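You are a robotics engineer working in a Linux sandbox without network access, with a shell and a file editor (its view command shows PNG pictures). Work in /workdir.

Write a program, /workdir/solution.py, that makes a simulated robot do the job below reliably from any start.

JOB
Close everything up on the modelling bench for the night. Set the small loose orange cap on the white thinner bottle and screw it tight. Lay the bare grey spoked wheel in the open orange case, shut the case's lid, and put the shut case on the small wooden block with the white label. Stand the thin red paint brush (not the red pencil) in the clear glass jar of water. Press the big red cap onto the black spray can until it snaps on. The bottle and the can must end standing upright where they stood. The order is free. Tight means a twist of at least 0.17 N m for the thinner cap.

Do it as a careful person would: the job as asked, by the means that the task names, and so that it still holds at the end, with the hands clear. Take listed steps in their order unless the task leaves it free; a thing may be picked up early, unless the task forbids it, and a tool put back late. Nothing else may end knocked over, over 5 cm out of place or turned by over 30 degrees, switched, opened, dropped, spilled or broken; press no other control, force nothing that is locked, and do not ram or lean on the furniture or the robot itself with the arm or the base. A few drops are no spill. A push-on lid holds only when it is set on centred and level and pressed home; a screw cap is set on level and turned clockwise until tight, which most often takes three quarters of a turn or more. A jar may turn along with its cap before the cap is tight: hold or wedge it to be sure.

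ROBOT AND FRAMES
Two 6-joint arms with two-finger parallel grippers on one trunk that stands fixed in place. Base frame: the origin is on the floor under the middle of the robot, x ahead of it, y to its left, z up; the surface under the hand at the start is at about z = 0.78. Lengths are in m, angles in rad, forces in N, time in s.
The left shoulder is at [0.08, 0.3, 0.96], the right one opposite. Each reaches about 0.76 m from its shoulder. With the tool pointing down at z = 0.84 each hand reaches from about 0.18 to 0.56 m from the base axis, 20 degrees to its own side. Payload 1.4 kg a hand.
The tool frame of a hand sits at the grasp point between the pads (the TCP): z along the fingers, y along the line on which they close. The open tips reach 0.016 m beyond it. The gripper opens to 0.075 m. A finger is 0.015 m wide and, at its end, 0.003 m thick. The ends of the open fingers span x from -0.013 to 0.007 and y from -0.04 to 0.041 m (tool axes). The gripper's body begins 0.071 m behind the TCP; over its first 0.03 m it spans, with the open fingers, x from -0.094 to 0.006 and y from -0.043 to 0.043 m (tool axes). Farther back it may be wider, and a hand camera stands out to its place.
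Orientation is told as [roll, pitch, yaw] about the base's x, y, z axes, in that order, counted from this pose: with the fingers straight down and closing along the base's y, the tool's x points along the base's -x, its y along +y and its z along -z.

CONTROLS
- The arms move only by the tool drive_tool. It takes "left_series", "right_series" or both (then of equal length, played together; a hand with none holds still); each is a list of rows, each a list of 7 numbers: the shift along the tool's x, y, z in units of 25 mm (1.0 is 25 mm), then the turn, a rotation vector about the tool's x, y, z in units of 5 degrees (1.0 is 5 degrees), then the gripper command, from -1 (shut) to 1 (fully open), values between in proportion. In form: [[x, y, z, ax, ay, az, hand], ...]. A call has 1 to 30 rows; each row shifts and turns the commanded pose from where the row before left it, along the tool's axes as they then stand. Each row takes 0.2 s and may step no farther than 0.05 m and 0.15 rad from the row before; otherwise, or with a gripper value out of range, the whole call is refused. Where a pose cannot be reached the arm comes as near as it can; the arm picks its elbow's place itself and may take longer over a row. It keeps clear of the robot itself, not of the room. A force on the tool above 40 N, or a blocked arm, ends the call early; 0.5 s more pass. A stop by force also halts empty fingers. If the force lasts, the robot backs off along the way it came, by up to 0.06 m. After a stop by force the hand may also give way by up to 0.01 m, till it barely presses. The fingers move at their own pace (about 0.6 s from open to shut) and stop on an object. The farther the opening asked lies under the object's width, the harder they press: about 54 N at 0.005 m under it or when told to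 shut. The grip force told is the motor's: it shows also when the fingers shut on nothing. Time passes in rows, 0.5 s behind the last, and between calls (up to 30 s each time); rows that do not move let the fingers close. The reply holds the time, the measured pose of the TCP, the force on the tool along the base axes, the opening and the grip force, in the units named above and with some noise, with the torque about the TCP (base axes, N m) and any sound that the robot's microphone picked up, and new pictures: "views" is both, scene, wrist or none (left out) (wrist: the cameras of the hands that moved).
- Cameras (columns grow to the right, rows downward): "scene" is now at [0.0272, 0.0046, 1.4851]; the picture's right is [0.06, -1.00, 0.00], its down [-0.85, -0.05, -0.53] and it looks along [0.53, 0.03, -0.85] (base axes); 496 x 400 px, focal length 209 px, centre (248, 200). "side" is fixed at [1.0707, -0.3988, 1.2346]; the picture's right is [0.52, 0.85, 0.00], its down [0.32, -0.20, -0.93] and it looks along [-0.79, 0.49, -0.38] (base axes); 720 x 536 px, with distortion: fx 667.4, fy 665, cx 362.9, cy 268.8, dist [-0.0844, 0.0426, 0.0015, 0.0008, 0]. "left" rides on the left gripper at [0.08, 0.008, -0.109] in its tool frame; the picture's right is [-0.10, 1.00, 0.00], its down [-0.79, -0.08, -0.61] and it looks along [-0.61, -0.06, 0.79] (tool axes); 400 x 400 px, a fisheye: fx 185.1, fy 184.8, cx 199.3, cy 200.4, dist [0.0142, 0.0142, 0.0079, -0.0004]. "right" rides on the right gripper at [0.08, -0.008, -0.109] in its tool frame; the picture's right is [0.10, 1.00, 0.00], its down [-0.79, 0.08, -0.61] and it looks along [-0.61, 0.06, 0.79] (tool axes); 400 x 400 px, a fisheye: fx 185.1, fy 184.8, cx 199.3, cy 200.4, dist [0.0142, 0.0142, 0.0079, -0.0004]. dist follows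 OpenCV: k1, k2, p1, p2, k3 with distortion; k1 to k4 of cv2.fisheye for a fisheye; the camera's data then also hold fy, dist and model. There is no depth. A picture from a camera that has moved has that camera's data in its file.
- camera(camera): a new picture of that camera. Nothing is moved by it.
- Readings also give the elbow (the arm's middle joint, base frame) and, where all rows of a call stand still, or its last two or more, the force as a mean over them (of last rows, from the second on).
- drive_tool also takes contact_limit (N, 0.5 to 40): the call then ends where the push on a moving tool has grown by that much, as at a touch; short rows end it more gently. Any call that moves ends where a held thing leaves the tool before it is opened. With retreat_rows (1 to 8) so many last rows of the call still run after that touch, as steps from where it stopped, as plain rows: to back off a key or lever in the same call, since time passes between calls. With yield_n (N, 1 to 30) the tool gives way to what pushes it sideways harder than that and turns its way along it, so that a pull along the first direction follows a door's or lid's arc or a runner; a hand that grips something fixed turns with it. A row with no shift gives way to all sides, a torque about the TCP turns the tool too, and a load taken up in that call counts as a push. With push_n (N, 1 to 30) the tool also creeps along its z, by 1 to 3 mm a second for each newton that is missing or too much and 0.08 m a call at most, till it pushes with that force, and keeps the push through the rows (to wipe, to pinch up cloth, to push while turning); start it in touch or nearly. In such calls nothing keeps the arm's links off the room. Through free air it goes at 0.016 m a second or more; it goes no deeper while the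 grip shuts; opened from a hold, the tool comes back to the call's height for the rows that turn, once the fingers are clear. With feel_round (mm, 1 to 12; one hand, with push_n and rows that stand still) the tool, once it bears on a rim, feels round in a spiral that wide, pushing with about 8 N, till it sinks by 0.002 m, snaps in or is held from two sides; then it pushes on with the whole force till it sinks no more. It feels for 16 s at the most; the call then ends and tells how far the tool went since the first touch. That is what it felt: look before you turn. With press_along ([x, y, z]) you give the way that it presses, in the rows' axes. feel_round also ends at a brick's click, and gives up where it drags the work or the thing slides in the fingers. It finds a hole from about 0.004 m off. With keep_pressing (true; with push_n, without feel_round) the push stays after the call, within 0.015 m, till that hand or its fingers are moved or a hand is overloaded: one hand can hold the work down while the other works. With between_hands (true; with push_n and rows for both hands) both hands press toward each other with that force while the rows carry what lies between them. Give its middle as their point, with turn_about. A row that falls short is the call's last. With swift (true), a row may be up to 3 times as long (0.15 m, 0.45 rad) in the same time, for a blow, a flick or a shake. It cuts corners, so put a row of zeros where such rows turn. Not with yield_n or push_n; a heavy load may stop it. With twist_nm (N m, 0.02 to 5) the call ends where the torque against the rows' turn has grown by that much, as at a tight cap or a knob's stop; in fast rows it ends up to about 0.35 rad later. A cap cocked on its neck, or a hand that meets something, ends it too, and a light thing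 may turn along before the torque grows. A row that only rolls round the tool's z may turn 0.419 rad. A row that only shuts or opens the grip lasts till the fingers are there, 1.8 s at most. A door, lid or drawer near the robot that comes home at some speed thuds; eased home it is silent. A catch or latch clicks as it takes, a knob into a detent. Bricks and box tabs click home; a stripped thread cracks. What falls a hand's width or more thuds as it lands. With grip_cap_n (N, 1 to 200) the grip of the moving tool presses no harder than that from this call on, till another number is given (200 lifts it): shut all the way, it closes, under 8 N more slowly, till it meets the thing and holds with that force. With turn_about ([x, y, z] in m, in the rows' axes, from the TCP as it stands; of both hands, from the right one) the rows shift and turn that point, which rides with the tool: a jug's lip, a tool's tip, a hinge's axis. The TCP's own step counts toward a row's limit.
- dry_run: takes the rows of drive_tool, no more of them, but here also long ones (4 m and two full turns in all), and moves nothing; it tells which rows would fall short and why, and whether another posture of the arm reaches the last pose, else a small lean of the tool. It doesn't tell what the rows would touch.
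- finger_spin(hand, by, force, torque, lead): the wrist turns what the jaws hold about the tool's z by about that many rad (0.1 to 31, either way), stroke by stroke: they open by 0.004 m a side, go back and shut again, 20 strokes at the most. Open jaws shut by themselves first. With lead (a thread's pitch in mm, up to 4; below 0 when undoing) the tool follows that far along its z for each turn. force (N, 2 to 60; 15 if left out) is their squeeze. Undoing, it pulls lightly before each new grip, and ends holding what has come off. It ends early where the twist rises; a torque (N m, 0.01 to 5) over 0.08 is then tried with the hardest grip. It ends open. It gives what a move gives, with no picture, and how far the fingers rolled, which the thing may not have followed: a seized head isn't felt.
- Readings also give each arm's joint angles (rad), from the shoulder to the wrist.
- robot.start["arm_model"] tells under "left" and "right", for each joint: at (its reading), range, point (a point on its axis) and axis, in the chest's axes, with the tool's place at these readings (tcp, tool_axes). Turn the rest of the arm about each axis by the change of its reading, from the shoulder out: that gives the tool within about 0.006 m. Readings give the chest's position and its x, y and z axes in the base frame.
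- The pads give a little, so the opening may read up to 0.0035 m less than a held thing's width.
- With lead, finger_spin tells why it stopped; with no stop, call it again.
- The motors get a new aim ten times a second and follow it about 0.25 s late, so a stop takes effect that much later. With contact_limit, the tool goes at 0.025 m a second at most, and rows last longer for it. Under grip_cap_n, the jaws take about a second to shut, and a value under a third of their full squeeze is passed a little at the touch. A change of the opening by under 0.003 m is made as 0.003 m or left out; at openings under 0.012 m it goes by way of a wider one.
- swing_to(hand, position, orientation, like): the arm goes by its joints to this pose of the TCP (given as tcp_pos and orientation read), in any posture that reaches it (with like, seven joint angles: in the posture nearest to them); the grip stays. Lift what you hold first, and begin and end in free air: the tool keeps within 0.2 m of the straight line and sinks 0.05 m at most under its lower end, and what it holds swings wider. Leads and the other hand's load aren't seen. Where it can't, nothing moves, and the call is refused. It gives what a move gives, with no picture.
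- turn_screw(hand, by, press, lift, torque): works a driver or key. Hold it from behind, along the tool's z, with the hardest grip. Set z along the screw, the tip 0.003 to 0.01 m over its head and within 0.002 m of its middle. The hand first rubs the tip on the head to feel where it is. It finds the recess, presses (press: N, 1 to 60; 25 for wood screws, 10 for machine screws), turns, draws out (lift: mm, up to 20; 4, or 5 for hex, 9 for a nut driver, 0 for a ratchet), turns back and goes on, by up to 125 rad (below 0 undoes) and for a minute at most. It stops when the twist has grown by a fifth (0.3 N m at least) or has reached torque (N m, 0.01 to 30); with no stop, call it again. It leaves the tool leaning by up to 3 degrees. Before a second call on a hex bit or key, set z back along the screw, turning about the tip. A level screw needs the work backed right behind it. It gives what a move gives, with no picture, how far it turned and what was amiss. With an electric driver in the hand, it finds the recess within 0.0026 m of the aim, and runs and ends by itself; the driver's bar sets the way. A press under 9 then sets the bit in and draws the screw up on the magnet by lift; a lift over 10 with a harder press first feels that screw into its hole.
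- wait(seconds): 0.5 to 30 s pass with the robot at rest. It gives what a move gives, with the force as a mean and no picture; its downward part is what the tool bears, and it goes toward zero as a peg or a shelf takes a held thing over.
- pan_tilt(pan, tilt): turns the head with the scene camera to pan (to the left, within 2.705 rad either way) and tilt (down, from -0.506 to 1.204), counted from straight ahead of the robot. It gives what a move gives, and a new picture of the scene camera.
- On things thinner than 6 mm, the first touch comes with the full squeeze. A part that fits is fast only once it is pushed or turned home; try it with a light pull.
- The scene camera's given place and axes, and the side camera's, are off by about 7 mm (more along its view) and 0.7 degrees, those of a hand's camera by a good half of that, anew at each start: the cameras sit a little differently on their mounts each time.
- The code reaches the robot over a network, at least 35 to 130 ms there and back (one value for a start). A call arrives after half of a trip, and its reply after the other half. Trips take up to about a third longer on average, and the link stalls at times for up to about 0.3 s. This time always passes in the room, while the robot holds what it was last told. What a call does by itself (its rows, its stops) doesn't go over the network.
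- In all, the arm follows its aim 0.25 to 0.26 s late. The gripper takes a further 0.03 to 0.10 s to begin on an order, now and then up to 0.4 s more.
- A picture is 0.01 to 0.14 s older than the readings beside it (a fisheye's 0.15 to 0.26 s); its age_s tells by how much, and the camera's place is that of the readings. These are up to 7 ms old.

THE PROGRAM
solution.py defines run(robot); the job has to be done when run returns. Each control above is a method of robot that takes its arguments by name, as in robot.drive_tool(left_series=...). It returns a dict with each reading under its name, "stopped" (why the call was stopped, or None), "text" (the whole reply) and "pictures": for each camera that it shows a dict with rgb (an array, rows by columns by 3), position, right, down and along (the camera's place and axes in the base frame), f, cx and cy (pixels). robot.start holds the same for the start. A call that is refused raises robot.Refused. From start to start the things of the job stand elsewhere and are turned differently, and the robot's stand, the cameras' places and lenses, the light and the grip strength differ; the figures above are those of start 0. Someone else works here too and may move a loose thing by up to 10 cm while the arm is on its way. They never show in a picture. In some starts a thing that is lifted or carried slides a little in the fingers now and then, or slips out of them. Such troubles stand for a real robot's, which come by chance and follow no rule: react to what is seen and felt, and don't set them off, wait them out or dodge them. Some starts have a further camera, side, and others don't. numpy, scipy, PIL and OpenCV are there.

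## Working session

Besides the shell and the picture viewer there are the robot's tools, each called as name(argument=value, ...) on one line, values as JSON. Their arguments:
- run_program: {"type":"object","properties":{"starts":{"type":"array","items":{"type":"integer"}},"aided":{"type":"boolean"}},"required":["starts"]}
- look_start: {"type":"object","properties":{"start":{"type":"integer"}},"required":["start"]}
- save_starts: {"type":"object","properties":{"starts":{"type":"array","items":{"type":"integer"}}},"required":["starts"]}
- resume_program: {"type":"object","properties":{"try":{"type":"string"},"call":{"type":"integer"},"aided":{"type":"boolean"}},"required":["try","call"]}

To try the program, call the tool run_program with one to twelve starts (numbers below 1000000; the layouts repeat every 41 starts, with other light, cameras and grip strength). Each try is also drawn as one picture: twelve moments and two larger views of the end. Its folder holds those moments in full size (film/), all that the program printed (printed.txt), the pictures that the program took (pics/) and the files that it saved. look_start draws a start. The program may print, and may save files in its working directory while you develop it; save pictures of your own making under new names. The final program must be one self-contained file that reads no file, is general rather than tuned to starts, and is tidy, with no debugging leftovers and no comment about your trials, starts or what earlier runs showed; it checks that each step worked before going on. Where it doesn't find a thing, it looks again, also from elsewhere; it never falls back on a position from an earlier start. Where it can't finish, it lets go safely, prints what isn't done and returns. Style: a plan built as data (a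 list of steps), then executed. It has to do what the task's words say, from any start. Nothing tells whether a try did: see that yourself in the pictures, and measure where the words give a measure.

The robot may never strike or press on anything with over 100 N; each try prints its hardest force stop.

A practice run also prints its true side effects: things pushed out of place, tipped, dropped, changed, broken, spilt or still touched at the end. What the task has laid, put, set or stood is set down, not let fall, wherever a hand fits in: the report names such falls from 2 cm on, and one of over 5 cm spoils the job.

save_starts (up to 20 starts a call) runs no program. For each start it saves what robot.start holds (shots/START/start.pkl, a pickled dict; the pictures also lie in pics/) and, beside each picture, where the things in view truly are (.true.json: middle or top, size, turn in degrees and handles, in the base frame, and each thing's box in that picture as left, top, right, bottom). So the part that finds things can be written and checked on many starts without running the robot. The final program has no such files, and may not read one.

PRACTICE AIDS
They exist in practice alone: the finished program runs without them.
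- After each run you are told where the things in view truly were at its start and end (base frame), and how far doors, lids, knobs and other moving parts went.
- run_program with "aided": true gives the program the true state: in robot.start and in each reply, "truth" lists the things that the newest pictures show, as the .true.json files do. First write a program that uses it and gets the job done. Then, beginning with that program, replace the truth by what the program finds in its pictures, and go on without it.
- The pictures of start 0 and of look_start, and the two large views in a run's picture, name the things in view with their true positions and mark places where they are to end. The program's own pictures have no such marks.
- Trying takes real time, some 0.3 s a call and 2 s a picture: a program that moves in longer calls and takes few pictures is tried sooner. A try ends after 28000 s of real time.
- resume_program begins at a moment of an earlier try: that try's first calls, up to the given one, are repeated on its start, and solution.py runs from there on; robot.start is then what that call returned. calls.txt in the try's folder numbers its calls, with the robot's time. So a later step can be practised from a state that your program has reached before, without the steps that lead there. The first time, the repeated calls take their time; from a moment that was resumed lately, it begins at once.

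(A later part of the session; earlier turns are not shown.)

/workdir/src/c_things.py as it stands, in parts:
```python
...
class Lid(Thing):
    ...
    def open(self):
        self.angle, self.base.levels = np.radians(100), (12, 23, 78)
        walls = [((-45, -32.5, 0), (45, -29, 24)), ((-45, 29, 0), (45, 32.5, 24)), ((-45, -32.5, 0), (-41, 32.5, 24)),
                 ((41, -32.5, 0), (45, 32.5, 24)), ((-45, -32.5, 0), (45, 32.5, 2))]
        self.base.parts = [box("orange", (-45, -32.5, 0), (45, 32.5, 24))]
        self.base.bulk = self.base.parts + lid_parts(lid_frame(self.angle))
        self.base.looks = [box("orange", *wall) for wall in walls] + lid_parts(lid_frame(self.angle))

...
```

run_program(starts=[40,654159,268853,778820,376951,834820,724985,989230,883388,776839,684704,968127], aided=false)

```text
start 40: the program ran to its end; ended at 463 s after 248 calls; force stops 0; side effects: none; picture: runs/035_start40/film.png
truly, at the start (base frame, m): thinner bottle middle [0.443, -0.207, 0.838], turned -19.0 degrees; grey spoked wheel middle [0.288, -0.078, 0.787], turned -34.0 degrees; parts case top [0.38, -0.05, 0.782], turned -90.0 degrees; parts case lid middle [0.421, -0.05, 0.839], turned to 100.0 degrees (shut 0.0, open 115.0); orange parts case middle [0.38, -0.05, 0.792], turned -90.0 degrees; wooden display base middle [0.502, -0.035, 0.789], turned -156.0 degrees; red paint brush middle [0.348, 0.249, 0.783], turned 87.0 degrees; rinsing jar middle [0.683, 0.106, 0.822], turned 54.0 degrees; spray can middle [0.427, 0.098, 0.869], turned 6.0 degrees; thinner cap middle [0.46, -0.27, 0.787], turned -90.0 degrees; lid middle [0.5, 0.21, 0.806], turned -90.0 degrees; timer dial middle [0.575, -0.385, 0.828], turned to 0.0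 degrees (shut 0.0, open 355.0); kitchen timer middle [0.575, -0.385, 0.797], turned -90.0 degrees; black computer mouse middle [0.63, -0.269, 0.801], turned -87.0 degrees; right mouse button middle [0.656, -0.285, 0.81], turned to -0.0 degrees (shut 0.0, open 2.0); left mouse button middle [0.653, -0.25, 0.81], turned to -0.0 degrees (shut 0.0, open 2.0)
truly, at the end (base frame, m): thinner bottle middle [0.443, -0.208, 0.838], turned -20.0 degrees; grey spoked wheel middle [0.502, -0.039, 0.805], turned -42.0 degrees; parts case top [0.501, -0.039, 0.798], turned -157.0 degrees; parts case lid middle [0.501, -0.038, 0.822], turned to -0.0 degrees (shut 0.0, open 115.0); orange parts case middle [0.501, -0.039, 0.808], turned -157.0 degrees; wooden display base middle [0.502, -0.035, 0.789], turned -157.0 degrees; red paint brush middle [0.699, 0.093, 0.856], turned 147.0 degrees; rinsing jar middle [0.683, 0.106, 0.822], turned 54.0 degrees; spray can middle [0.427, 0.098, 0.869], turned 6.0 degrees; instruction sheet middle [0.36, -0.67, 0.78], its own corners [[0.267, -0.825, 0.78], [0.474, -0.81, 0.78], [0.453, -0.515, 0.78], [0.246, -0.53, 0.781]], 100% lying open; wooden stirrer middle [0.557, 0.555, 0.781], turned -88.0 degrees; tweezer leg middle [0.537, -0.709, 0.784], turned to -0.0 degrees (shut 0.0, open 6.0); steel parts dish middle [0.595, -0.505, 0.801], turned -90.0 degrees; timer dial middle [0.575, -0.385, 0.828], turned to 0.0 degrees (shut 0.0, open 355.0); pencil middle [0.6, -0.625, 0.784], turned -2.0 degrees; yellow paint brush middle [0.592, 0.541, 0.782], turned -96.0 degrees
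truly, parts that move: parts case lid turns from 0 (shut) to 115 (open) degrees: 100 at the start, -0 to 100 on the way, -0 at the end; timer dial turns from 0 (shut) to 355 (open) degrees: 0 at the start, 0 to 0 on the way, 0 at the end; right mouse button turns from 0 (shut) to 2 (open) degrees: -0 at the start, -0 to -0 on the way, -0 at the end; left mouse button turns from 0 (shut) to 2 (open) degrees: -0 at the start, -0 to -0 on the way, -0 at the end; tweezer leg turns from 0 (shut) to 6 (open) degrees: -0 at the start, -0 to -0 on the way, -0 at the end; lamp head turns from -25 (shut) to 45 (open) degrees: 0 at the start, 0 to 0 on the way, 0 at the end; scroll wheel turns from 0 (shut) to 360 (open) degrees: 0 at the start, 0 to 0 on the way, 0 at the end

start 654159: the program ran to its end; ended at 495 s after 258 calls; force stops 0; side effects: none; picture: runs/035_start654159/film.png
truly, at the start (base frame, m): thinner bottle middle [0.426, -0.108, 0.838], turned 92.0 degrees; grey spoked wheel middle [0.312, -0.105, 0.787], turned 10.0 degrees; parts case top [0.341, -0.002, 0.782], turned 135.0 degrees; parts case lid middle [0.312, -0.031, 0.839], turned to 100.0 degrees (shut 0.0, open 115.0); orange parts case middle [0.341, -0.002, 0.792], turned 135.0 degrees; wooden display base middle [0.498, 0.006, 0.789], turned -112.0 degrees; red paint brush middle [0.387, 0.262, 0.783], turned -97.0 degrees; rinsing jar middle [0.614, 0.204, 0.822], turned -82.0 degrees; spray can middle [0.482, 0.21, 0.869], turned -72.0 degrees; lid middle [0.5, 0.31, 0.806], turned -90.0 degrees; thinner cap middle [0.46, -0.17, 0.787], turned -90.0 degrees; timer dial middle [0.575, -0.285, 0.828], turned to 0.0 degrees (shut 0.0, open 355.0); kitchen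 timer middle [0.575, -0.285, 0.797], turned -90.0 degrees; steel parts dish middle [0.595, -0.405, 0.801], turned -90.0 degrees; black computer mouse middle [0.63, -0.169, 0.801], turned -87.0 degrees; instruction sheet middle [0.36, -0.57, 0.78], its own corners [[0.267, -0.725, 0.78], [0.474, -0.71, 0.78], [0.453, -0.415, 0.78], [0.246, -0.43, 0.781]], 100% lying open
truly, at the end (base frame, m): thinner bottle middle [0.429, -0.109, 0.838], turned 91.0 degrees; grey spoked wheel middle [0.507, 0.003, 0.805], turned -141.0 degrees; parts case top [0.506, 0.002, 0.798], turned 158.0 degrees; parts case lid middle [0.507, 0.003, 0.822], turned to -0.0 degrees (shut 0.0, open 115.0); orange parts case middle [0.506, 0.002, 0.808], turned 158.0 degrees; wooden display base middle [0.498, 0.006, 0.789], turned -112.0 degrees; red paint brush middle [0.622, 0.185, 0.856], turned 117.0 degrees; rinsing jar middle [0.614, 0.204, 0.822], turned -82.0 degrees; spray can middle [0.481, 0.21, 0.869], turned -71.0 degrees; instruction sheet middle [0.36, -0.57, 0.78], its own corners [[0.267, -0.725, 0.78], [0.474, -0.71, 0.78], [0.453, -0.415, 0.78], [0.246, -0.43, 0.781]], 100% lying open; tweezer leg middle [0.537, -0.609, 0.784], turned to -0.0 degrees (shut 0.0, open 6.0); steel tweezers middle [0.543, -0.617, 0.784], turned -90.0 degrees; wooden stirrer middle [0.557, 0.655, 0.781], turned -88.0 degrees; pencil middle [0.6, -0.525, 0.784], turned -2.0 degrees; yellow paint brush middle [0.592, 0.641, 0.782], turned -96.0 degrees; steel parts dish middle [0.595, -0.405, 0.801], turned -90.0 degrees
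truly, parts that move: parts case lid turns from 0 (shut) to 115 (open) degrees: 100 at the start, -0 to 100 on the way, -0 at the end; timer dial turns from 0 (shut) to 355 (open) degrees: 0 at the start, 0 to 0 on the way, 0 at the end; right mouse button turns from 0 (shut) to 2 (open) degrees: -0 at the start, -0 to -0 on the way, -0 at the end; tweezer leg turns from 0 (shut) to 6 (open) degrees: -0 at the start, -0 to -0 on the way, -0 at the end; left mouse button turns from 0 (shut) to 2 (open) degrees: -0 at the start, -0 to -0 on the way, -0 at the end; scroll wheel turns from 0 (shut) to 360 (open) degrees: 0 at the start, 0 to 0 on the way, 0 at the end; lamp head turns from -25 (shut) to 45 (open) degrees: 0 at the start, 0 to 0 on the way, 0 at the end

start 268853: the program ran to its end; ended at 476 s after 256 calls; force stops 0; side effects: none; picture: runs/035_start268853/film.png
truly, at the start (base frame, m): thinner bottle middle [0.397, -0.215, 0.838], turned 173.0 degrees; grey spoked wheel middle [0.352, -0.136, 0.787], turned -126.0 degrees; parts case top [0.325, -0.013, 0.782], turned 16.0 degrees; parts case lid middle [0.314, 0.027, 0.839], turned to 100.0 degrees (shut 0.0, open 115.0); orange parts case middle [0.325, -0.013, 0.792], turned 16.0 degrees; wooden display base middle [0.47, -0.028, 0.789], turned 174.0 degrees; red paint brush middle [0.36, 0.361, 0.783], turned 142.0 degrees; rinsing jar middle [0.61, 0.25, 0.822], turned -90.0 degrees; spray can middle [0.436, 0.217, 0.869], turned 150.0 degrees; thinner cap middle [0.46, -0.17, 0.787], turned -90.0 degrees; timer dial middle [0.575, -0.285, 0.828], turned to 0.0 degrees (shut 0.0, open 355.0); kitchen timer middle [0.575, -0.285, 0.797], turned -90.0 degrees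; lid middle [0.5, 0.31, 0.806], turned -90.0 degrees; steel parts dish middle [0.595, -0.405, 0.801], turned -90.0 degrees; black computer mouse middle [0.63, -0.169, 0.801], turned -87.0 degrees; right mouse button middle [0.656, -0.185, 0.81], turned to -0.0 degrees (shut 0.0, open 2.0)
truly, at the end (base frame, m): thinner bottle middle [0.397, -0.214, 0.838], turned 172.0 degrees; grey spoked wheel middle [0.469, -0.028, 0.806], turned 87.0 degrees; parts case top [0.471, -0.026, 0.799], turned 85.0 degrees; parts case lid middle [0.472, -0.027, 0.822], turned to -0.0 degrees (shut 0.0, open 115.0); orange parts case middle [0.471, -0.026, 0.809], turned 85.0 degrees; wooden display base middle [0.47, -0.028, 0.789], turned 175.0 degrees; red paint brush middle [0.626, 0.236, 0.856], turned 148.0 degrees; rinsing jar middle [0.61, 0.25, 0.822], turned -90.0 degrees; spray can middle [0.435, 0.217, 0.869], turned 150.0 degrees; instruction sheet middle [0.36, -0.57, 0.78], its own corners [[0.267, -0.725, 0.78], [0.474, -0.71, 0.78], [0.453, -0.415, 0.78], [0.246, -0.43, 0.781]], 100% lying open; tweezer leg middle [0.537, -0.609, 0.784], turned to -0.0 degrees (shut 0.0, open 6.0); steel tweezers middle [0.543, -0.617, 0.784], turned -90.0 degrees; wooden stirrer middle [0.557, 0.655, 0.781], turned -88.0 degrees; thinner cap middle [0.397, -0.214, 0.892], turned 29.0 degrees; lid middle [0.435, 0.217, 0.953], turned -31.0 degrees; yellow paint brush middle [0.592, 0.641, 0.782], turned -96.0 degrees
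truly, parts that move: parts case lid turns from 0 (shut) to 115 (open) degrees: 100 at the start, -0 to 100.1 on the way, -0 at the end; timer dial turns from 0 (shut) to 355 (open) degrees: 0 at the start, 0 to 0 on the way, 0 at the end; right mouse button turns from 0 (shut) to 2 (open) degrees: -0 at the start, -0 to -0 on the way, -0 at the end; tweezer leg turns from 0 (shut) to 6 (open) degrees: -0 at the start, -0 to -0 on the way, -0 at the end; left mouse button turns from 0 (shut) to 2 (open) degrees: -0 at the start, -0 to -0 on the way, -0 at the end; scroll wheel turns from 0 (shut) to 360 (open) degrees: 0 at the start, 0 to 0 on the way, 0 at the end; lamp head turns from -25 (shut) to 45 (open) degrees: 0 at the start, 0 to 0 on the way, 0 at the end

start 778820: the program ran to its end; ended at 440 s after 232 calls; force stops 0; side effects: none; picture: runs/035_start778820/film.png
truly, at the start (base frame, m): thinner bottle middle [0.341, -0.209, 0.838], turned 33.0 degrees; grey spoked wheel middle [0.343, -0.321, 0.787], turned -46.0 degrees; parts case top [0.364, -0.094, 0.782], turned 20.0 degrees; parts case lid middle [0.35, -0.055, 0.839], turned to 100.0 degrees (shut 0.0, open 115.0); orange parts case middle [0.364, -0.094, 0.792], turned 20.0 degrees; wooden display base middle [0.531, -0.056, 0.791], turned 24.0 degrees; red paint brush middle [0.301, 0.249, 0.783], turned 100.0 degrees; rinsing jar middle [0.624, 0.098, 0.822], turned -162.0 degrees; spray can middle [0.447, 0.084, 0.869], turned 90.0 degrees; thinner cap middle [0.46, -0.27, 0.787], turned -90.0 degrees; lid middle [0.5, 0.21, 0.806], turned -90.0 degrees; timer dial middle [0.575, -0.385, 0.828], turned to 0.0 degrees (shut 0.0, open 355.0); kitchen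 timer middle [0.575, -0.385, 0.797], turned -90.0 degrees; black computer mouse middle [0.63, -0.269, 0.801], turned -87.0 degrees; right mouse button middle [0.656, -0.285, 0.81], turned to -0.0 degrees (shut 0.0, open 2.0); left mouse button middle [0.653, -0.25, 0.81], turned to -0.0 degrees (shut 0.0, open 2.0)
truly, at the end (base frame, m): thinner bottle middle [0.343, -0.212, 0.838], turned 33.0 degrees; grey spoked wheel middle [0.535, -0.057, 0.807], turned -111.0 degrees; parts case top [0.537, -0.054, 0.8], turned 25.0 degrees; parts case lid middle [0.537, -0.055, 0.824], turned to 0.2 degrees (shut 0.0, open 115.0); orange parts case middle [0.537, -0.054, 0.81], turned 25.0 degrees; wooden display base middle [0.531, -0.056, 0.791], turned 24.0 degrees; red paint brush middle [0.641, 0.086, 0.856], turned 146.0 degrees; rinsing jar middle [0.624, 0.098, 0.822], turned -162.0 degrees; spray can middle [0.447, 0.084, 0.869], turned 90.0 degrees; instruction sheet middle [0.36, -0.67, 0.78], its own corners [[0.267, -0.825, 0.78], [0.474, -0.81, 0.78], [0.453, -0.515, 0.78], [0.246, -0.53, 0.781]], 100% lying open; thinner cap middle [0.343, -0.212, 0.892], turned 10.0 degrees; wooden stirrer middle [0.557, 0.555, 0.781], turned -88.0 degrees; tweezer leg middle [0.537, -0.709, 0.784], turned to -0.0 degrees (shut 0.0, open 6.0); steel parts dish middle [0.595, -0.505, 0.801], turned -90.0 degrees; yellow paint brush middle [0.592, 0.541, 0.782], turned -96.0 degrees; timer dial middle [0.575, -0.385, 0.828], turned to 0.0 degrees (shut 0.0, open 355.0)
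truly, parts that move: parts case lid turns from 0 (shut) to 115 (open) degrees: 100 at the start, -0 to 100 on the way, 0.2 at the end; timer dial turns from 0 (shut) to 355 (open) degrees: 0 at the start, 0 to 0 on the way, 0 at the end; right mouse button turns from 0 (shut) to 2 (open) degrees: -0 at the start, -0 to -0 on the way, -0 at the end; left mouse button turns from 0 (shut) to 2 (open) degrees: -0 at the start, -0 to -0 on the way, -0 at the end; tweezer leg turns from 0 (shut) to 6 (open) degrees: -0 at the start, -0 to -0 on the way, -0 at the end; scroll wheel turns from 0 (shut) to 360 (open) degrees: 0 at the start, 0 to 0 on the way, 0 at the end; lamp head turns from -25 (shut) to 45 (open) degrees: 0 at the start, 0 to 0 on the way, 0 at the end

start 376951: the program ran to its end; ended at 559 s after 269 calls; force stops 0; side effects: none; picture: runs/035_start376951/film.png
truly, at the start (base frame, m): thinner bottle middle [0.48, -0.155, 0.838], turned -159.0 degrees; grey spoked wheel middle [0.328, -0.118, 0.787], turned -32.0 degrees; parts case top [0.392, 0.0, 0.782], turned 14.0 degrees; parts case lid middle [0.382, 0.04, 0.839], turned to 100.0 degrees (shut 0.0, open 115.0); orange parts case middle [0.392, 0.0, 0.792], turned 14.0 degrees; wooden display base middle [0.531, -0.012, 0.789], turned 180.0 degrees; red paint brush middle [0.402, 0.374, 0.783], turned 125.0 degrees; rinsing jar middle [0.709, 0.154, 0.822], turned -11.0 degrees; spray can middle [0.358, 0.164, 0.869], turned -10.0 degrees; lid middle [0.5, 0.26, 0.806], turned -90.0 degrees; thinner cap middle [0.46, -0.22, 0.787], turned -90.0 degrees; timer dial middle [0.575, -0.335, 0.828], turned to 0.0 degrees (shut 0.0, open 355.0); kitchen timer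 middle [0.575, -0.335, 0.797], turned -90.0 degrees; black computer mouse middle [0.63, -0.219, 0.801], turned -87.0 degrees; steel parts dish middle [0.595, -0.455, 0.801], turned -90.0 degrees; right mouse button middle [0.656, -0.235, 0.81], turned to -0.0 degrees (shut 0.0, open 2.0)
truly, at the end (base frame, m): thinner bottle middle [0.482, -0.159, 0.838], turned -158.0 degrees; grey spoked wheel middle [0.531, -0.011, 0.805], turned -167.0 degrees; parts case top [0.531, -0.012, 0.798], turned -1.0 degrees; parts case lid middle [0.531, -0.014, 0.822], turned to -0.0 degrees (shut 0.0, open 115.0); orange parts case middle [0.531, -0.012, 0.808], turned -1.0 degrees; wooden display base middle [0.531, -0.012, 0.789], turned 180.0 degrees; red paint brush middle [0.73, 0.151, 0.856], turned 176.0 degrees; rinsing jar middle [0.709, 0.154, 0.822], turned -11.0 degrees; spray can middle [0.358, 0.164, 0.869], turned -10.0 degrees; instruction sheet middle [0.36, -0.62, 0.78], its own corners [[0.267, -0.775, 0.78], [0.474, -0.76, 0.78], [0.453, -0.465, 0.78], [0.246, -0.48, 0.781]], 100% lying open; tweezer leg middle [0.537, -0.659, 0.784], turned to -0.0 degrees (shut 0.0, open 6.0); steel tweezers middle [0.543, -0.667, 0.784], turned -90.0 degrees; wooden stirrer middle [0.557, 0.605, 0.781], turned -88.0 degrees; pencil middle [0.6, -0.575, 0.784], turned -2.0 degrees; yellow paint brush middle [0.592, 0.591, 0.782], turned -96.0 degrees; steel parts dish middle [0.595, -0.455, 0.801], turned -90.0 degrees
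truly, parts that move: parts case lid turns from 0 (shut) to 115 (open) degrees: 100 at the start, -0 to 100.2 on the way, -0 at the end; timer dial turns from 0 (shut) to 355 (open) degrees: 0 at the start, 0 to 0 on the way, 0 at the end; right mouse button turns from 0 (shut) to 2 (open) degrees: -0 at the start, -0 to -0 on the way, -0 at the end; left mouse button turns from 0 (shut) to 2 (open) degrees: -0 at the start, -0 to -0 on the way, -0 at the end; tweezer leg turns from 0 (shut) to 6 (open) degrees: -0 at the start, -0 to -0 on the way, -0 at the end; scroll wheel turns from 0 (shut) to 360 (open) degrees: 0 at the start, 0 to 0 on the way, 0 at the end; lamp head turns from -25 (shut) to 45 (open) degrees: 0 at the start, 0 to 0 on the way, 0 at the end
Trouble in the step to stand the brush in the jar: the brush is not where it was

start 834820: the program ran to its end; ended at 464 s after 239 calls; force stops 0; side effects: none; picture: runs/035_start834820/film.png
truly, at the start (base frame, m): thinner bottle middle [0.454, -0.167, 0.838], turned 80.0 degrees; grey spoked wheel middle [0.262, -0.251, 0.787], turned 128.0 degrees; parts case top [0.352, -0.055, 0.782], turned -83.0 degrees; parts case lid middle [0.393, -0.05, 0.839], turned to 100.0 degrees (shut 0.0, open 115.0); orange parts case middle [0.352, -0.055, 0.792], turned -83.0 degrees; wooden display base middle [0.484, 0.041, 0.789], turned 96.0 degrees; red paint brush middle [0.382, 0.411, 0.783], turned 59.0 degrees; rinsing jar middle [0.61, 0.2, 0.822], turned -90.0 degrees; spray can middle [0.489, 0.155, 0.869], turned 83.0 degrees; lid middle [0.5, 0.26, 0.806], turned -90.0 degrees; thinner cap middle [0.46, -0.22, 0.787], turned -90.0 degrees; timer dial middle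 [0.575, -0.335, 0.828], turned to 0.0 degrees (shut 0.0, open 355.0); kitchen timer middle [0.575, -0.335, 0.797], turned -90.0 degrees; black computer mouse middle [0.63, -0.219, 0.801], turned -87.0 degrees; steel parts dish middle [0.595, -0.455, 0.801], turned -90.0 degrees; right mouse button middle [0.656, -0.235, 0.81], turned to -0.0 degrees (shut 0.0, open 2.0)
truly, at the end (base frame, m): thinner bottle middle [0.455, -0.172, 0.838], turned 78.0 degrees; grey spoked wheel middle [0.483, 0.045, 0.806], turned 142.0 degrees; parts case top [0.484, 0.043, 0.799], turned 5.0 degrees; parts case lid middle [0.484, 0.042, 0.822], turned to -0.0 degrees (shut 0.0, open 115.0); orange parts case middle [0.484, 0.043, 0.809], turned 5.0 degrees; wooden display base middle [0.484, 0.041, 0.789], turned 96.0 degrees; red paint brush middle [0.628, 0.191, 0.856], turned 160.0 degrees; rinsing jar middle [0.61, 0.2, 0.822], turned -90.0 degrees; spray can middle [0.488, 0.155, 0.869], turned 83.0 degrees; instruction sheet middle [0.36, -0.62, 0.78], its own corners [[0.267, -0.775, 0.78], [0.474, -0.76, 0.78], [0.453, -0.465, 0.78], [0.246, -0.48, 0.781]], 100% lying open; tweezer leg middle [0.537, -0.659, 0.784], turned to -0.0 degrees (shut 0.0, open 6.0); wooden stirrer middle [0.557, 0.605, 0.781], turned -88.0 degrees; steel tweezers middle [0.543, -0.667, 0.784], turned -90.0 degrees; yellow paint brush middle [0.592, 0.591, 0.782], turned -96.0 degrees; pencil middle [0.6, -0.575, 0.784], turned -2.0 degrees; steel parts dish middle [0.595, -0.455, 0.801], turned -90.0 degrees
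truly, parts that move: parts case lid turns from 0 (shut) to 115 (open) degrees: 100 at the start, -0 to 100 on the way, -0 at the end; timer dial turns from 0 (shut) to 355 (open) degrees: 0 at the start, 0 to 0 on the way, 0 at the end; right mouse button turns from 0 (shut) to 2 (open) degrees: -0 at the start, -0 to -0 on the way, -0 at the end; left mouse button turns from 0 (shut) to 2 (open) degrees: -0 at the start, -0 to -0 on the way, -0 at the end; tweezer leg turns from 0 (shut) to 6 (open) degrees: -0 at the start, -0 to -0 on the way, -0 at the end; lamp head turns from -25 (shut) to 45 (open) degrees: 0 at the start, 0 to 0 on the way, 0 at the end

start 724985: the program ran to its end; ended at 536 s after 297 calls; force stops 0; side effects: none; picture: runs/035_start724985/film.png
truly, at the start (base frame, m): thinner bottle middle [0.413, -0.163, 0.838], turned -35.0 degrees; grey spoked wheel middle [0.238, -0.034, 0.787], turned -28.0 degrees; parts case top [0.33, -0.066, 0.782], turned 100.0 degrees; parts case lid middle [0.289, -0.073, 0.839], turned to 100.0 degrees (shut 0.0, open 115.0); orange parts case middle [0.33, -0.066, 0.792], turned 100.0 degrees; wooden display base middle [0.464, 0.025, 0.79], turned 33.0 degrees; red paint brush middle [0.33, 0.426, 0.783], turned 90.0 degrees; rinsing jar middle [0.604, 0.062, 0.822], turned 178.0 degrees; spray can middle [0.388, 0.174, 0.869], turned -168.0 degrees; lid middle [0.45, 0.26, 0.806], turned -90.0 degrees; thinner cap middle [0.41, -0.22, 0.787], turned -90.0 degrees; timer dial middle [0.525, -0.335, 0.828], turned to 0.0 degrees (shut 0.0, open 355.0); kitchen timer middle [0.525, -0.335, 0.797], turned -90.0 degrees; black computer mouse middle [0.58, -0.219, 0.801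], turned -87.0 degrees; right mouse button middle [0.606, -0.235, 0.81], turned to -0.0 degrees (shut 0.0, open 2.0); steel parts dish middle [0.545, -0.455, 0.801], turned -90.0 degrees
truly, at the end (base frame, m): thinner bottle middle [0.414, -0.16, 0.838], turned -43.0 degrees; grey spoked wheel middle [0.465, 0.022, 0.807], turned 66.0 degrees; parts case top [0.465, 0.023, 0.8], turned -146.0 degrees; parts case lid middle [0.464, 0.024, 0.823], turned to -0.0 degrees (shut 0.0, open 115.0); orange parts case middle [0.465, 0.023, 0.81], turned -146.0 degrees; wooden display base middle [0.464, 0.025, 0.79], turned 33.0 degrees; red paint brush middle [0.624, 0.056, 0.856], turned 160.0 degrees; rinsing jar middle [0.604, 0.062, 0.822], turned 178.0 degrees; spray can middle [0.389, 0.174, 0.869], turned -168.0 degrees; instruction sheet middle [0.31, -0.62, 0.78], its own corners [[0.217, -0.775, 0.78], [0.424, -0.76, 0.78], [0.403, -0.465, 0.78], [0.196, -0.48, 0.781]], 100% lying open; wooden stirrer middle [0.507, 0.605, 0.781], turned -88.0 degrees; tweezer leg middle [0.487, -0.659, 0.784], turned to -0.0 degrees (shut 0.0, open 6.0); steel tweezers middle [0.493, -0.667, 0.784], turned -90.0 degrees; yellow paint brush middle [0.542, 0.591, 0.782], turned -96.0 degrees; pencil middle [0.55, -0.575, 0.784], turned -2.0 degrees; steel parts dish middle [0.545, -0.455, 0.801], turned -90.0 degrees
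truly, parts that move: parts case lid turns from 0 (shut) to 115 (open) degrees: 100 at the start, -0 to 100.7 on the way, -0 at the end; timer dial turns from 0 (shut) to 355 (open) degrees: 0 at the start, 0 to 0 on the way, 0 at the end; right mouse button turns from 0 (shut) to 2 (open) degrees: -0 at the start, -0 to -0 on the way, -0 at the end; left mouse button turns from 0 (shut) to 2 (open) degrees: -0 at the start, -0 to -0 on the way, -0 at the end; scroll wheel turns from 0 (shut) to 360 (open) degrees: 0 at the start, 0 to 0 on the way, 0 at the end; tweezer leg turns from 0 (shut) to 6 (open) degrees: -0 at the start, -0 to -0 on the way, -0 at the end; lamp head turns from -25 (shut) to 45 (open) degrees: 0 at the start, 0 to 0 on the way, 0 at the end

start 989230: the program ran to its end; ended at 518 s after 266 calls; force stops 0; side effects: none; picture: runs/035_start989230/film.png
truly, at the start (base frame, m): thinner bottle middle [0.413, -0.163, 0.838], turned -35.0 degrees; grey spoked wheel middle [0.238, -0.034, 0.787], turned -28.0 degrees; parts case top [0.33, -0.066, 0.782], turned 100.0 degrees; parts case lid middle [0.289, -0.073, 0.839], turned to 100.0 degrees (shut 0.0, open 115.0); orange parts case middle [0.33, -0.066, 0.792], turned 100.0 degrees; wooden display base middle [0.464, 0.025, 0.79], turned 33.0 degrees; red paint brush middle [0.33, 0.426, 0.783], turned 90.0 degrees; rinsing jar middle [0.604, 0.062, 0.822], turned 178.0 degrees; spray can middle [0.388, 0.174, 0.869], turned -168.0 degrees; lid middle [0.45, 0.26, 0.806], turned -90.0 degrees; thinner cap middle [0.41, -0.22, 0.787], turned -90.0 degrees; timer dial middle [0.525, -0.335, 0.828], turned to 0.0 degrees (shut 0.0, open 355.0); kitchen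 timer middle [0.525, -0.335, 0.797], turned -90.0 degrees; black computer mouse middle [0.58, -0.219, 0.801], turned -87.0 degrees; right mouse button middle [0.606, -0.235, 0.81], turned to -0.0 degrees (shut 0.0, open 2.0); steel parts dish middle [0.545, -0.455, 0.801], turned -90.0 degrees
truly, at the end (base frame, m): thinner bottle middle [0.414, -0.16, 0.838], turned -37.0 degrees; parts case top [0.468, 0.027, 0.8], turned 33.0 degrees; parts case lid middle [0.468, 0.026, 0.823], turned to -0.0 degrees (shut 0.0, open 115.0); orange parts case middle [0.467, 0.027, 0.81], turned 33.0 degrees; wooden display base middle [0.464, 0.025, 0.79], turned 33.0 degrees; red paint brush middle [0.624, 0.057, 0.856], turned 170.0 degrees; rinsing jar middle [0.604, 0.062, 0.822], turned 178.0 degrees; spray can middle [0.388, 0.174, 0.869], turned -168.0 degrees; instruction sheet middle [0.31, -0.62, 0.78], its own corners [[0.217, -0.775, 0.78], [0.424, -0.76, 0.78], [0.403, -0.465, 0.78], [0.196, -0.48, 0.781]], 100% lying open; wooden stirrer middle [0.507, 0.605, 0.781], turned -88.0 degrees; tweezer leg middle [0.487, -0.659, 0.784], turned to -0.0 degrees (shut 0.0, open 6.0); steel tweezers middle [0.493, -0.667, 0.784], turned -90.0 degrees; yellow paint brush middle [0.542, 0.591, 0.782], turned -96.0 degrees; pencil middle [0.55, -0.575, 0.784], turned -2.0 degrees; steel parts dish middle [0.545, -0.455, 0.801], turned -90.0 degrees; blue paint brush middle [0.581, 0.615, 0.783], turned -85.0 degrees
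truly, parts that move: parts case lid turns from 0 (shut) to 115 (open) degrees: 100 at the start, -0 to 102 on the way, -0 at the end; timer dial turns from 0 (shut) to 355 (open) degrees: 0 at the start, 0 to 0 on the way, 0 at the end; right mouse button turns from 0 (shut) to 2 (open) degrees: -0 at the start, -0 to -0 on the way, -0 at the end; left mouse button turns from 0 (shut) to 2 (open) degrees: -0 at the start, -0 to -0 on the way, -0 at the end; tweezer leg turns from 0 (shut) to 6 (open) degrees: -0 at the start, -0 to -0 on the way, -0 at the end; scroll wheel turns from 0 (shut) to 360 (open) degrees: 0 at the start, 0 to 0 on the way, 0 at the end; lamp head turns from -25 (shut) to 45 (open) degrees: 0 at the start, 0 to 0 on the way, 0 at the end

start 883388: the program ran to its end; ended at 459 s after 236 calls; force stops 0; side effects: none; picture: runs/035_start883388/film.png
truly, at the start (base frame, m): thinner bottle middle [0.481, -0.086, 0.838], turned -99.0 degrees; grey spoked wheel middle [0.349, -0.173, 0.787], turned -91.0 degrees; parts case top [0.359, -0.044, 0.782], turned -2.0 degrees; parts case lid middle [0.361, -0.003, 0.839], turned to 100.0 degrees (shut 0.0, open 115.0); orange parts case middle [0.359, -0.044, 0.792], turned -2.0 degrees; wooden display base middle [0.53, 0.048, 0.79], turned -25.0 degrees; red paint brush middle [0.402, 0.256, 0.783], turned 87.0 degrees; rinsing jar middle [0.616, 0.203, 0.822], turned 37.0 degrees; spray can middle [0.329, 0.236, 0.869], turned -127.0 degrees; lid middle [0.5, 0.31, 0.806], turned -90.0 degrees; thinner cap middle [0.46, -0.17, 0.787], turned -90.0 degrees; timer dial middle [0.575, -0.285, 0.828], turned to 0.0 degrees (shut 0.0, open 355.0); kitchen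 timer middle [0.575, -0.285, 0.797], turned -90.0 degrees; steel parts dish middle [0.595, -0.405, 0.801], turned -90.0 degrees; black computer mouse middle [0.63, -0.169, 0.801], turned -87.0 degrees; right mouse button middle [0.656, -0.185, 0.81], turned to -0.0 degrees (shut 0.0, open 2.0)
truly, at the end (base frame, m): thinner bottle middle [0.486, -0.091, 0.838], turned -100.0 degrees; grey spoked wheel middle [0.534, 0.05, 0.807], turned -47.0 degrees; parts case top [0.532, 0.048, 0.8], turned -25.0 degrees; parts case lid middle [0.531, 0.047, 0.824], turned to 0.2 degrees (shut 0.0, open 115.0); orange parts case middle [0.532, 0.048, 0.81], turned -25.0 degrees; wooden display base middle [0.53, 0.048, 0.79], turned -25.0 degrees; red paint brush middle [0.636, 0.2, 0.856], turned 171.0 degrees; rinsing jar middle [0.616, 0.203, 0.822], turned 37.0 degrees; spray can middle [0.329, 0.236, 0.869], turned -128.0 degrees; instruction sheet middle [0.36, -0.57, 0.78], its own corners [[0.267, -0.725, 0.78], [0.474, -0.71, 0.78], [0.453, -0.415, 0.78], [0.246, -0.43, 0.781]], 100% lying open; lid middle [0.329, 0.236, 0.953], turned -80.0 degrees; tweezer leg middle [0.537, -0.609, 0.784], turned to -0.0 degrees (shut 0.0, open 6.0); steel tweezers middle [0.543, -0.617, 0.784], turned -90.0 degrees; wooden stirrer middle [0.557, 0.655, 0.781], turned -88.0 degrees; yellow paint brush middle [0.592, 0.641, 0.782], turned -96.0 degrees; pencil middle [0.6, -0.525, 0.784], turned -2.0 degrees
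truly, parts that move: parts case lid turns from 0 (shut) to 115 (open) degrees: 100 at the start, -0 to 100 on the way, 0.2 at the end; timer dial turns from 0 (shut) to 355 (open) degrees: 0 at the start, 0 to 0 on the way, 0 at the end; right mouse button turns from 0 (shut) to 2 (open) degrees: -0 at the start, -0 to -0 on the way, -0 at the end; tweezer leg turns from 0 (shut) to 6 (open) degrees: -0 at the start, -0 to -0 on the way, -0 at the end; left mouse button turns from 0 (shut) to 2 (open) degrees: -0 at the start, -0 to -0 on the way, -0 at the end; scroll wheel turns from 0 (shut) to 360 (open) degrees: 0 at the start, 0 to 0 on the way, 0 at the end; lamp head turns from -25 (shut) to 45 (open) degrees: 0 at the start, 0 to 0 on the way, 0 at the end

start 776839: the program ran to its end; ended at 493 s after 271 calls; force stops 0; side effects: none; picture: runs/035_start776839/film.png
truly, at the start (base frame, m): thinner bottle middle [0.461, -0.115, 0.838], turned -147.0 degrees; grey spoked wheel middle [0.347, -0.099, 0.787], turned -158.0 degrees; parts case top [0.324, -0.005, 0.782], turned 164.0 degrees; parts case lid middle [0.313, -0.045, 0.839], turned to 100.0 degrees (shut 0.0, open 115.0); orange parts case middle [0.324, -0.005, 0.792], turned 164.0 degrees; wooden display base middle [0.517, 0.03, 0.79], turned -47.0 degrees; red paint brush middle [0.301, 0.303, 0.783], turned 114.0 degrees; rinsing jar middle [0.61, 0.2, 0.822], turned -90.0 degrees; spray can middle [0.402, 0.221, 0.869], turned -88.0 degrees; lid middle [0.5, 0.26, 0.806], turned -90.0 degrees; thinner cap middle [0.46, -0.22, 0.787], turned -90.0 degrees; timer dial middle [0.575, -0.335, 0.828], turned to 0.0 degrees (shut 0.0, open 355.0); kitchen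 timer middle [0.575, -0.335, 0.797], turned -90.0 degrees; narrow sprue middle [0.698, 0.257, 0.787], turned -90.0 degrees; black computer mouse middle [0.63, -0.219, 0.801], turned -87.0 degrees; steel parts dish middle [0.595, -0.455, 0.801], turned -90.0 degrees
truly, at the end (base frame, m): thinner bottle middle [0.463, -0.117, 0.838], turned -150.0 degrees; grey spoked wheel middle [0.52, 0.027, 0.807], turned -45.0 degrees; parts case top [0.522, 0.027, 0.8], turned 132.0 degrees; parts case lid middle [0.522, 0.028, 0.823], turned to -0.0 degrees (shut 0.0, open 115.0); orange parts case middle [0.522, 0.027, 0.81], turned 132.0 degrees; wooden display base middle [0.517, 0.03, 0.79], turned -47.0 degrees; red paint brush middle [0.627, 0.188, 0.856], turned 149.0 degrees; rinsing jar middle [0.61, 0.2, 0.822], turned -90.0 degrees; spray can middle [0.407, 0.22, 0.869], turned -89.0 degrees; instruction sheet middle [0.36, -0.62, 0.78], its own corners [[0.267, -0.775, 0.78], [0.474, -0.76, 0.78], [0.453, -0.465, 0.78], [0.246, -0.48, 0.781]], 100% lying open; tweezer leg middle [0.537, -0.659, 0.784], turned to -0.0 degrees (shut 0.0, open 6.0); wooden stirrer middle [0.557, 0.605, 0.781], turned -88.0 degrees; lid middle [0.407, 0.22, 0.953], turned -10.0 degrees; yellow paint brush middle [0.592, 0.591, 0.782], turned -96.0 degrees; pencil middle [0.6, -0.575, 0.784], turned -2.0 degrees; steel parts dish middle [0.595, -0.455, 0.801], turned -90.0 degrees
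truly, parts that move: parts case lid turns from 0 (shut) to 115 (open) degrees: 100 at the start, -0 to 100 on the way, -0 at the end; timer dial turns from 0 (shut) to 355 (open) degrees: 0 at the start, 0 to 0 on the way, 0 at the end; lamp head turns from -25 (shut) to 45 (open) degrees: 0 at the start, 0 to 0 on the way, 0 at the end; right mouse button turns from 0 (shut) to 2 (open) degrees: -0 at the start, -0 to -0 on the way, -0 at the end; left mouse button turns from 0 (shut) to 2 (open) degrees: -0 at the start, -0 to -0 on the way, -0 at the end; tweezer leg turns from 0 (shut) to 6 (open) degrees: -0 at the start, -0 to -0 on the way, -0 at the end; scroll wheel turns from 0 (shut) to 360 (open) degrees: 0 at the start, 0 to 0 on the way, 0 at the end

start 684704: the program ran to its end; ended at 497 s after 270 calls; force stops 0; side effects: none; picture: runs/035_start684704/film.png
truly, at the start (base frame, m): thinner bottle middle [0.426, -0.108, 0.838], turned 92.0 degrees; grey spoked wheel middle [0.312, -0.105, 0.787], turned 10.0 degrees; parts case top [0.341, -0.002, 0.782], turned 135.0 degrees; parts case lid middle [0.312, -0.031, 0.839], turned to 100.0 degrees (shut 0.0, open 115.0); orange parts case middle [0.341, -0.002, 0.792], turned 135.0 degrees; wooden display base middle [0.498, 0.006, 0.789], turned -112.0 degrees; red paint brush middle [0.387, 0.262, 0.783], turned -97.0 degrees; rinsing jar middle [0.614, 0.204, 0.822], turned -82.0 degrees; spray can middle [0.482, 0.21, 0.869], turned -72.0 degrees; lid middle [0.5, 0.31, 0.806], turned -90.0 degrees; thinner cap middle [0.46, -0.17, 0.787], turned -90.0 degrees; timer dial middle [0.575, -0.285, 0.828], turned to 0.0 degrees (shut 0.0, open 355.0); kitchen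 timer middle [0.575, -0.285, 0.797], turned -90.0 degrees; steel parts dish middle [0.595, -0.405, 0.801], turned -90.0 degrees; black computer mouse middle [0.63, -0.169, 0.801], turned -87.0 degrees; right mouse button middle [0.656, -0.185, 0.81], turned to -0.0 degrees (shut 0.0, open 2.0)
truly, at the end (base frame, m): thinner bottle middle [0.43, -0.111, 0.838], turned 91.0 degrees; grey spoked wheel middle [0.503, 0.008, 0.806], turned -142.0 degrees; parts case top [0.499, 0.008, 0.799], turned 158.0 degrees; parts case lid middle [0.5, 0.009, 0.822], turned to -0.0 degrees (shut 0.0, open 115.0); orange parts case middle [0.499, 0.007, 0.809], turned 158.0 degrees; wooden display base middle [0.498, 0.006, 0.789], turned -112.0 degrees; red paint brush middle [0.623, 0.186, 0.856], turned 118.0 degrees; rinsing jar middle [0.614, 0.204, 0.822], turned -82.0 degrees; spray can middle [0.481, 0.21, 0.869], turned -72.0 degrees; instruction sheet middle [0.36, -0.57, 0.78], its own corners [[0.267, -0.725, 0.78], [0.474, -0.71, 0.78], [0.453, -0.415, 0.78], [0.246, -0.43, 0.781]], 100% lying open; tweezer leg middle [0.537, -0.609, 0.784], turned to -0.0 degrees (shut 0.0, open 6.0); steel tweezers middle [0.543, -0.617, 0.784], turned -90.0 degrees; wooden stirrer middle [0.557, 0.655, 0.781], turned -88.0 degrees; yellow paint brush middle [0.592, 0.641, 0.782], turned -96.0 degrees; pencil middle [0.6, -0.525, 0.784], turned -2.0 degrees; lid middle [0.481, 0.21, 0.953], turned -30.0 degrees
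truly, parts that move: parts case lid turns from 0 (shut) to 115 (open) degrees: 100 at the start, -0 to 100.1 on the way, -0 at the end; timer dial turns from 0 (shut) to 355 (open) degrees: 0 at the start, 0 to 0 on the way, 0 at the end; right mouse button turns from 0 (shut) to 2 (open) degrees: -0 at the start, -0 to -0 on the way, -0 at the end; tweezer leg turns from 0 (shut) to 6 (open) degrees: -0 at the start, -0 to -0 on the way, -0 at the end; left mouse button turns from 0 (shut) to 2 (open) degrees: -0 at the start, -0 to -0 on the way, -0 at the end; scroll wheel turns from 0 (shut) to 360 (open) degrees: 0 at the start, 0 to 0 on the way, 0 at the end; lamp head turns from -25 (shut) to 45 (open) degrees: 0 at the start, 0 to 0 on the way, 0 at the end

start 968127: the program ran to its end; ended at 562 s after 282 calls; force stops 0; side effects: none; picture: runs/035_start968127/film.png
truly, at the start (base frame, m): thinner bottle middle [0.378, -0.257, 0.838], turned 50.0 degrees; grey spoked wheel middle [0.326, -0.169, 0.787], turned -99.0 degrees; parts case top [0.279, -0.029, 0.782], turned 74.0 degrees; parts case lid middle [0.239, -0.017, 0.839], turned to 100.0 degrees (shut 0.0, open 115.0); orange parts case middle [0.279, -0.029, 0.792], turned 74.0 degrees; wooden display base middle [0.528, 0.035, 0.79], turned 161.0 degrees; red paint brush middle [0.321, 0.348, 0.783], turned 76.0 degrees; rinsing jar middle [0.661, 0.151, 0.822], turned 87.0 degrees; spray can middle [0.475, 0.17, 0.869], turned -90.0 degrees; lid middle [0.5, 0.26, 0.806], turned -90.0 degrees; thinner cap middle [0.46, -0.22, 0.787], turned -90.0 degrees; timer dial middle [0.575, -0.335, 0.828], turned to 0.0 degrees (shut 0.0, open 355.0); kitchen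 timer middle [0.575, -0.335, 0.797], turned -90.0 degrees; narrow sprue middle [0.698, 0.257, 0.787], turned -90.0 degrees; instruction sheet middle [0.36, -0.62, 0.78], its own corners [[0.267, -0.775, 0.78], [0.474, -0.76, 0.78], [0.453, -0.465, 0.78], [0.246, -0.48, 0.781]], 100% lying open; steel parts dish middle [0.595, -0.455, 0.801], turned -90.0 degrees
truly, at the end (base frame, m): thinner bottle middle [0.379, -0.258, 0.838], turned 49.0 degrees; grey spoked wheel middle [0.531, 0.036, 0.808], turned 173.0 degrees; parts case top [0.531, 0.038, 0.801], turned 72.0 degrees; parts case lid middle [0.531, 0.037, 0.824], turned to -0.0 degrees (shut 0.0, open 115.0); orange parts case middle [0.531, 0.037, 0.811], turned 72.0 degrees; wooden display base middle [0.528, 0.035, 0.79], turned 161.0 degrees; red paint brush middle [0.676, 0.136, 0.856], turned 133.0 degrees; rinsing jar middle [0.661, 0.151, 0.822], turned 87.0 degrees; spray can middle [0.475, 0.17, 0.869], turned -90.0 degrees; instruction sheet middle [0.36, -0.62, 0.78], its own corners [[0.267, -0.775, 0.78], [0.474, -0.76, 0.78], [0.453, -0.465, 0.78], [0.246, -0.48, 0.781]], 100% lying open; thinner cap middle [0.379, -0.258, 0.892], turned 28.0 degrees; tweezer leg middle [0.537, -0.659, 0.784], turned to -0.0 degrees (shut 0.0, open 6.0); wooden stirrer middle [0.557, 0.605, 0.781], turned -88.0 degrees; pencil middle [0.6, -0.575, 0.784], turned -2.0 degrees; yellow paint brush middle [0.592, 0.591, 0.782], turned -96.0 degrees; steel parts dish middle [0.595, -0.455, 0.801], turned -90.0 degrees
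truly, parts that move: parts case lid turns from 0 (shut) to 115 (open) degrees: 100 at the start, -0 to 100 on the way, -0 at the end; timer dial turns from 0 (shut) to 355 (open) degrees: 0 at the start, 0 to 0 on the way, 0 at the end; right mouse button turns from 0 (shut) to 2 (open) degrees: -0 at the start, -0 to -0 on the way, -0 at the end; left mouse button turns from 0 (shut) to 2 (open) degrees: -0 at the start, -0 to -0 on the way, -0 at the end; tweezer leg turns from 0 (shut) to 6 (open) degrees: -0 at the start, -0 to -0 on the way, -0 at the end; scroll wheel turns from 0 (shut) to 360 (open) degrees: 0 at the start, 0 to 0 on the way, 0 at the end; lamp head turns from -25 (shut) to 45 (open) degrees: 0 at the start, 0 to 0 on the way, 0 at the end
Trouble in the step to press the red cap onto the can: the red cap has not stayed on the can
```

```bash
cd /workdir; python - <<'E'
from PIL import Image
import glob
print(Image.open('runs/035_start968127/film.png').size)
for f in sorted(glob.glob('runs/035_start968127/film/*')): print(f, Image.open(f).size)
E
cat runs/035_*/printed.txt; ls runs/035_start968127/pics | tail -70 | grep png | tr '\n' ' '; tail -75 runs/035_start968127/calls.txt | awk '{printf "%s:%s ", $1,$2}'
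```

```text
(1280, 1000)
runs/035_start968127/film/00_0s.png (640, 400)
runs/035_start968127/film/01_23s.png (640, 400)
runs/035_start968127/film/02_71s.png (640, 400)
runs/035_start968127/film/03_96s.png (640, 400)
runs/035_start968127/film/04_126s.png (640, 400)
runs/035_start968127/film/05_156s.png (640, 400)
runs/035_start968127/film/06_187s.png (640, 400)
runs/035_start968127/film/07_235s.png (640, 400)
runs/035_start968127/film/08_293s.png (640, 400)
runs/035_start968127/film/09_369s.png (640, 400)
runs/035_start968127/film/10_459s.png (640, 400)
runs/035_start968127/film/11_562s.png (640, 400)
Trouble in the step to stand the brush in the jar: the brush is not where it was
Trouble in the step to press the red cap onto the can: the red cap has not stayed on the can
148_left.png 151_right.png 156_right.png 216_left.png 221_left.png 227_left.png 231_left.png 238_left.png 242_left.png 245_left.png 248_left.png 251_left.png 259_left.png 265_left.png 268_left.png 270_left.png 272_left.png 274_left.png 276_left.png 279_right.png 282_right.png 284_right.png 286_right.png 288_right.png 290_right.png 292_scene.png 295_left.png 298_left.png 300_left.png 305_left.png 308_left.png 310_left.png 313_left.png 320_left.png 321_left.png 208:396.4 209:401.5 210:402.6 211:403.7 212:404.8 213:405.8 214:407.2 215:408.3 216:409.3 217:411.9 218:413.4 219:414.8 220:416.5 221:417.9 222:419.8 223:420.9 224:422.0 225:423.2 226:424.9 227:428.8 228:431.9 229:432.9 230:434.4 231:435.5 232:437.4 233:438.4 234:440.0 235:441.0 236:443.4 237:444.5 238:446.8 239:447.8 240:453.1 241:455.8 242:456.8 243:458.5 244:459.5 245:461.0 246:462.1 247:464.6 248:465.7 249:467.0 250:468.1 251:470.8 252:471.8 253:476.9 254:478.1 255:513.9 256:515.0 257:516.7 258:517.8 259:518.8 260:520.0 261:521.0 262:522.5 263:523.8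 264:525.3 265:526.7 266:527.8 267:529.1 268:534.1 269:535.1 270:537.7 271:538.8 272:539.7 273:540.8 274:541.8 275:545.5 276:547.0 277:548.7 278:550.7 279:554.3 280:555.4 281:556.5 282:562.3 
```

View /workdir/runs/035_start968127/film.png

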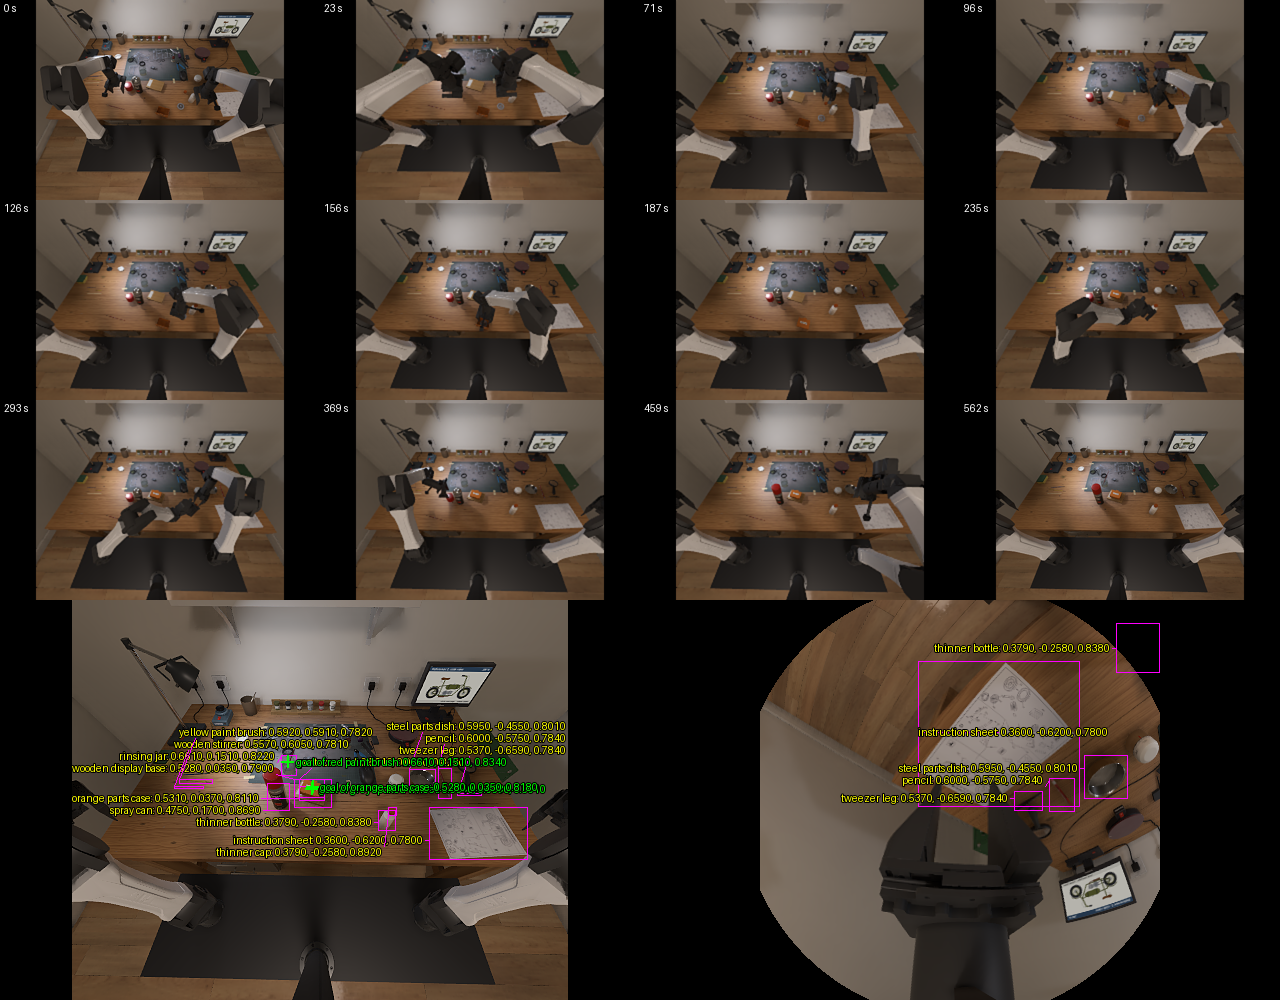

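```bash
cd /workdir && python - <<'E'
from PIL import Image, ImageDraw
d='runs/035_start968127/pics/'
names=['238_left','242_left','245_left','248_left','251_left','259_left','265_left','268_left','270_left','272_left','274_left','276_left']
o=Image.new('RGB',(1600,1200))
for k,n in enumerate(names):
    i=Image.open(d+n+'.png').convert('RGB'); ImageDraw.Draw(i).text((2,2),n,fill=(255,255,0)); o.paste(i,(400*(k%4),400*(k//4)))
o.save('view/a.png')
E
cat runs/035_start968127/pics/259_left.json | head -c 900; ls runs/035_start968127/pics | grep -c true
```

```text
{"position": [0.3504, 0.2283, 1.0302], "right": [0.4081, 0.9126, 0.0271], "down": [0.1097, -0.0784, 0.9909], "along": [0.9064, -0.4014, -0.1321], "f": 185.1, "cx": 199.3, "cy": 200.4, "fy": 184.8, "dist": [0.0142, 0.0142, 0.0079, -0.0004], "model": "fisheye", "age_s": 0.229}0
```

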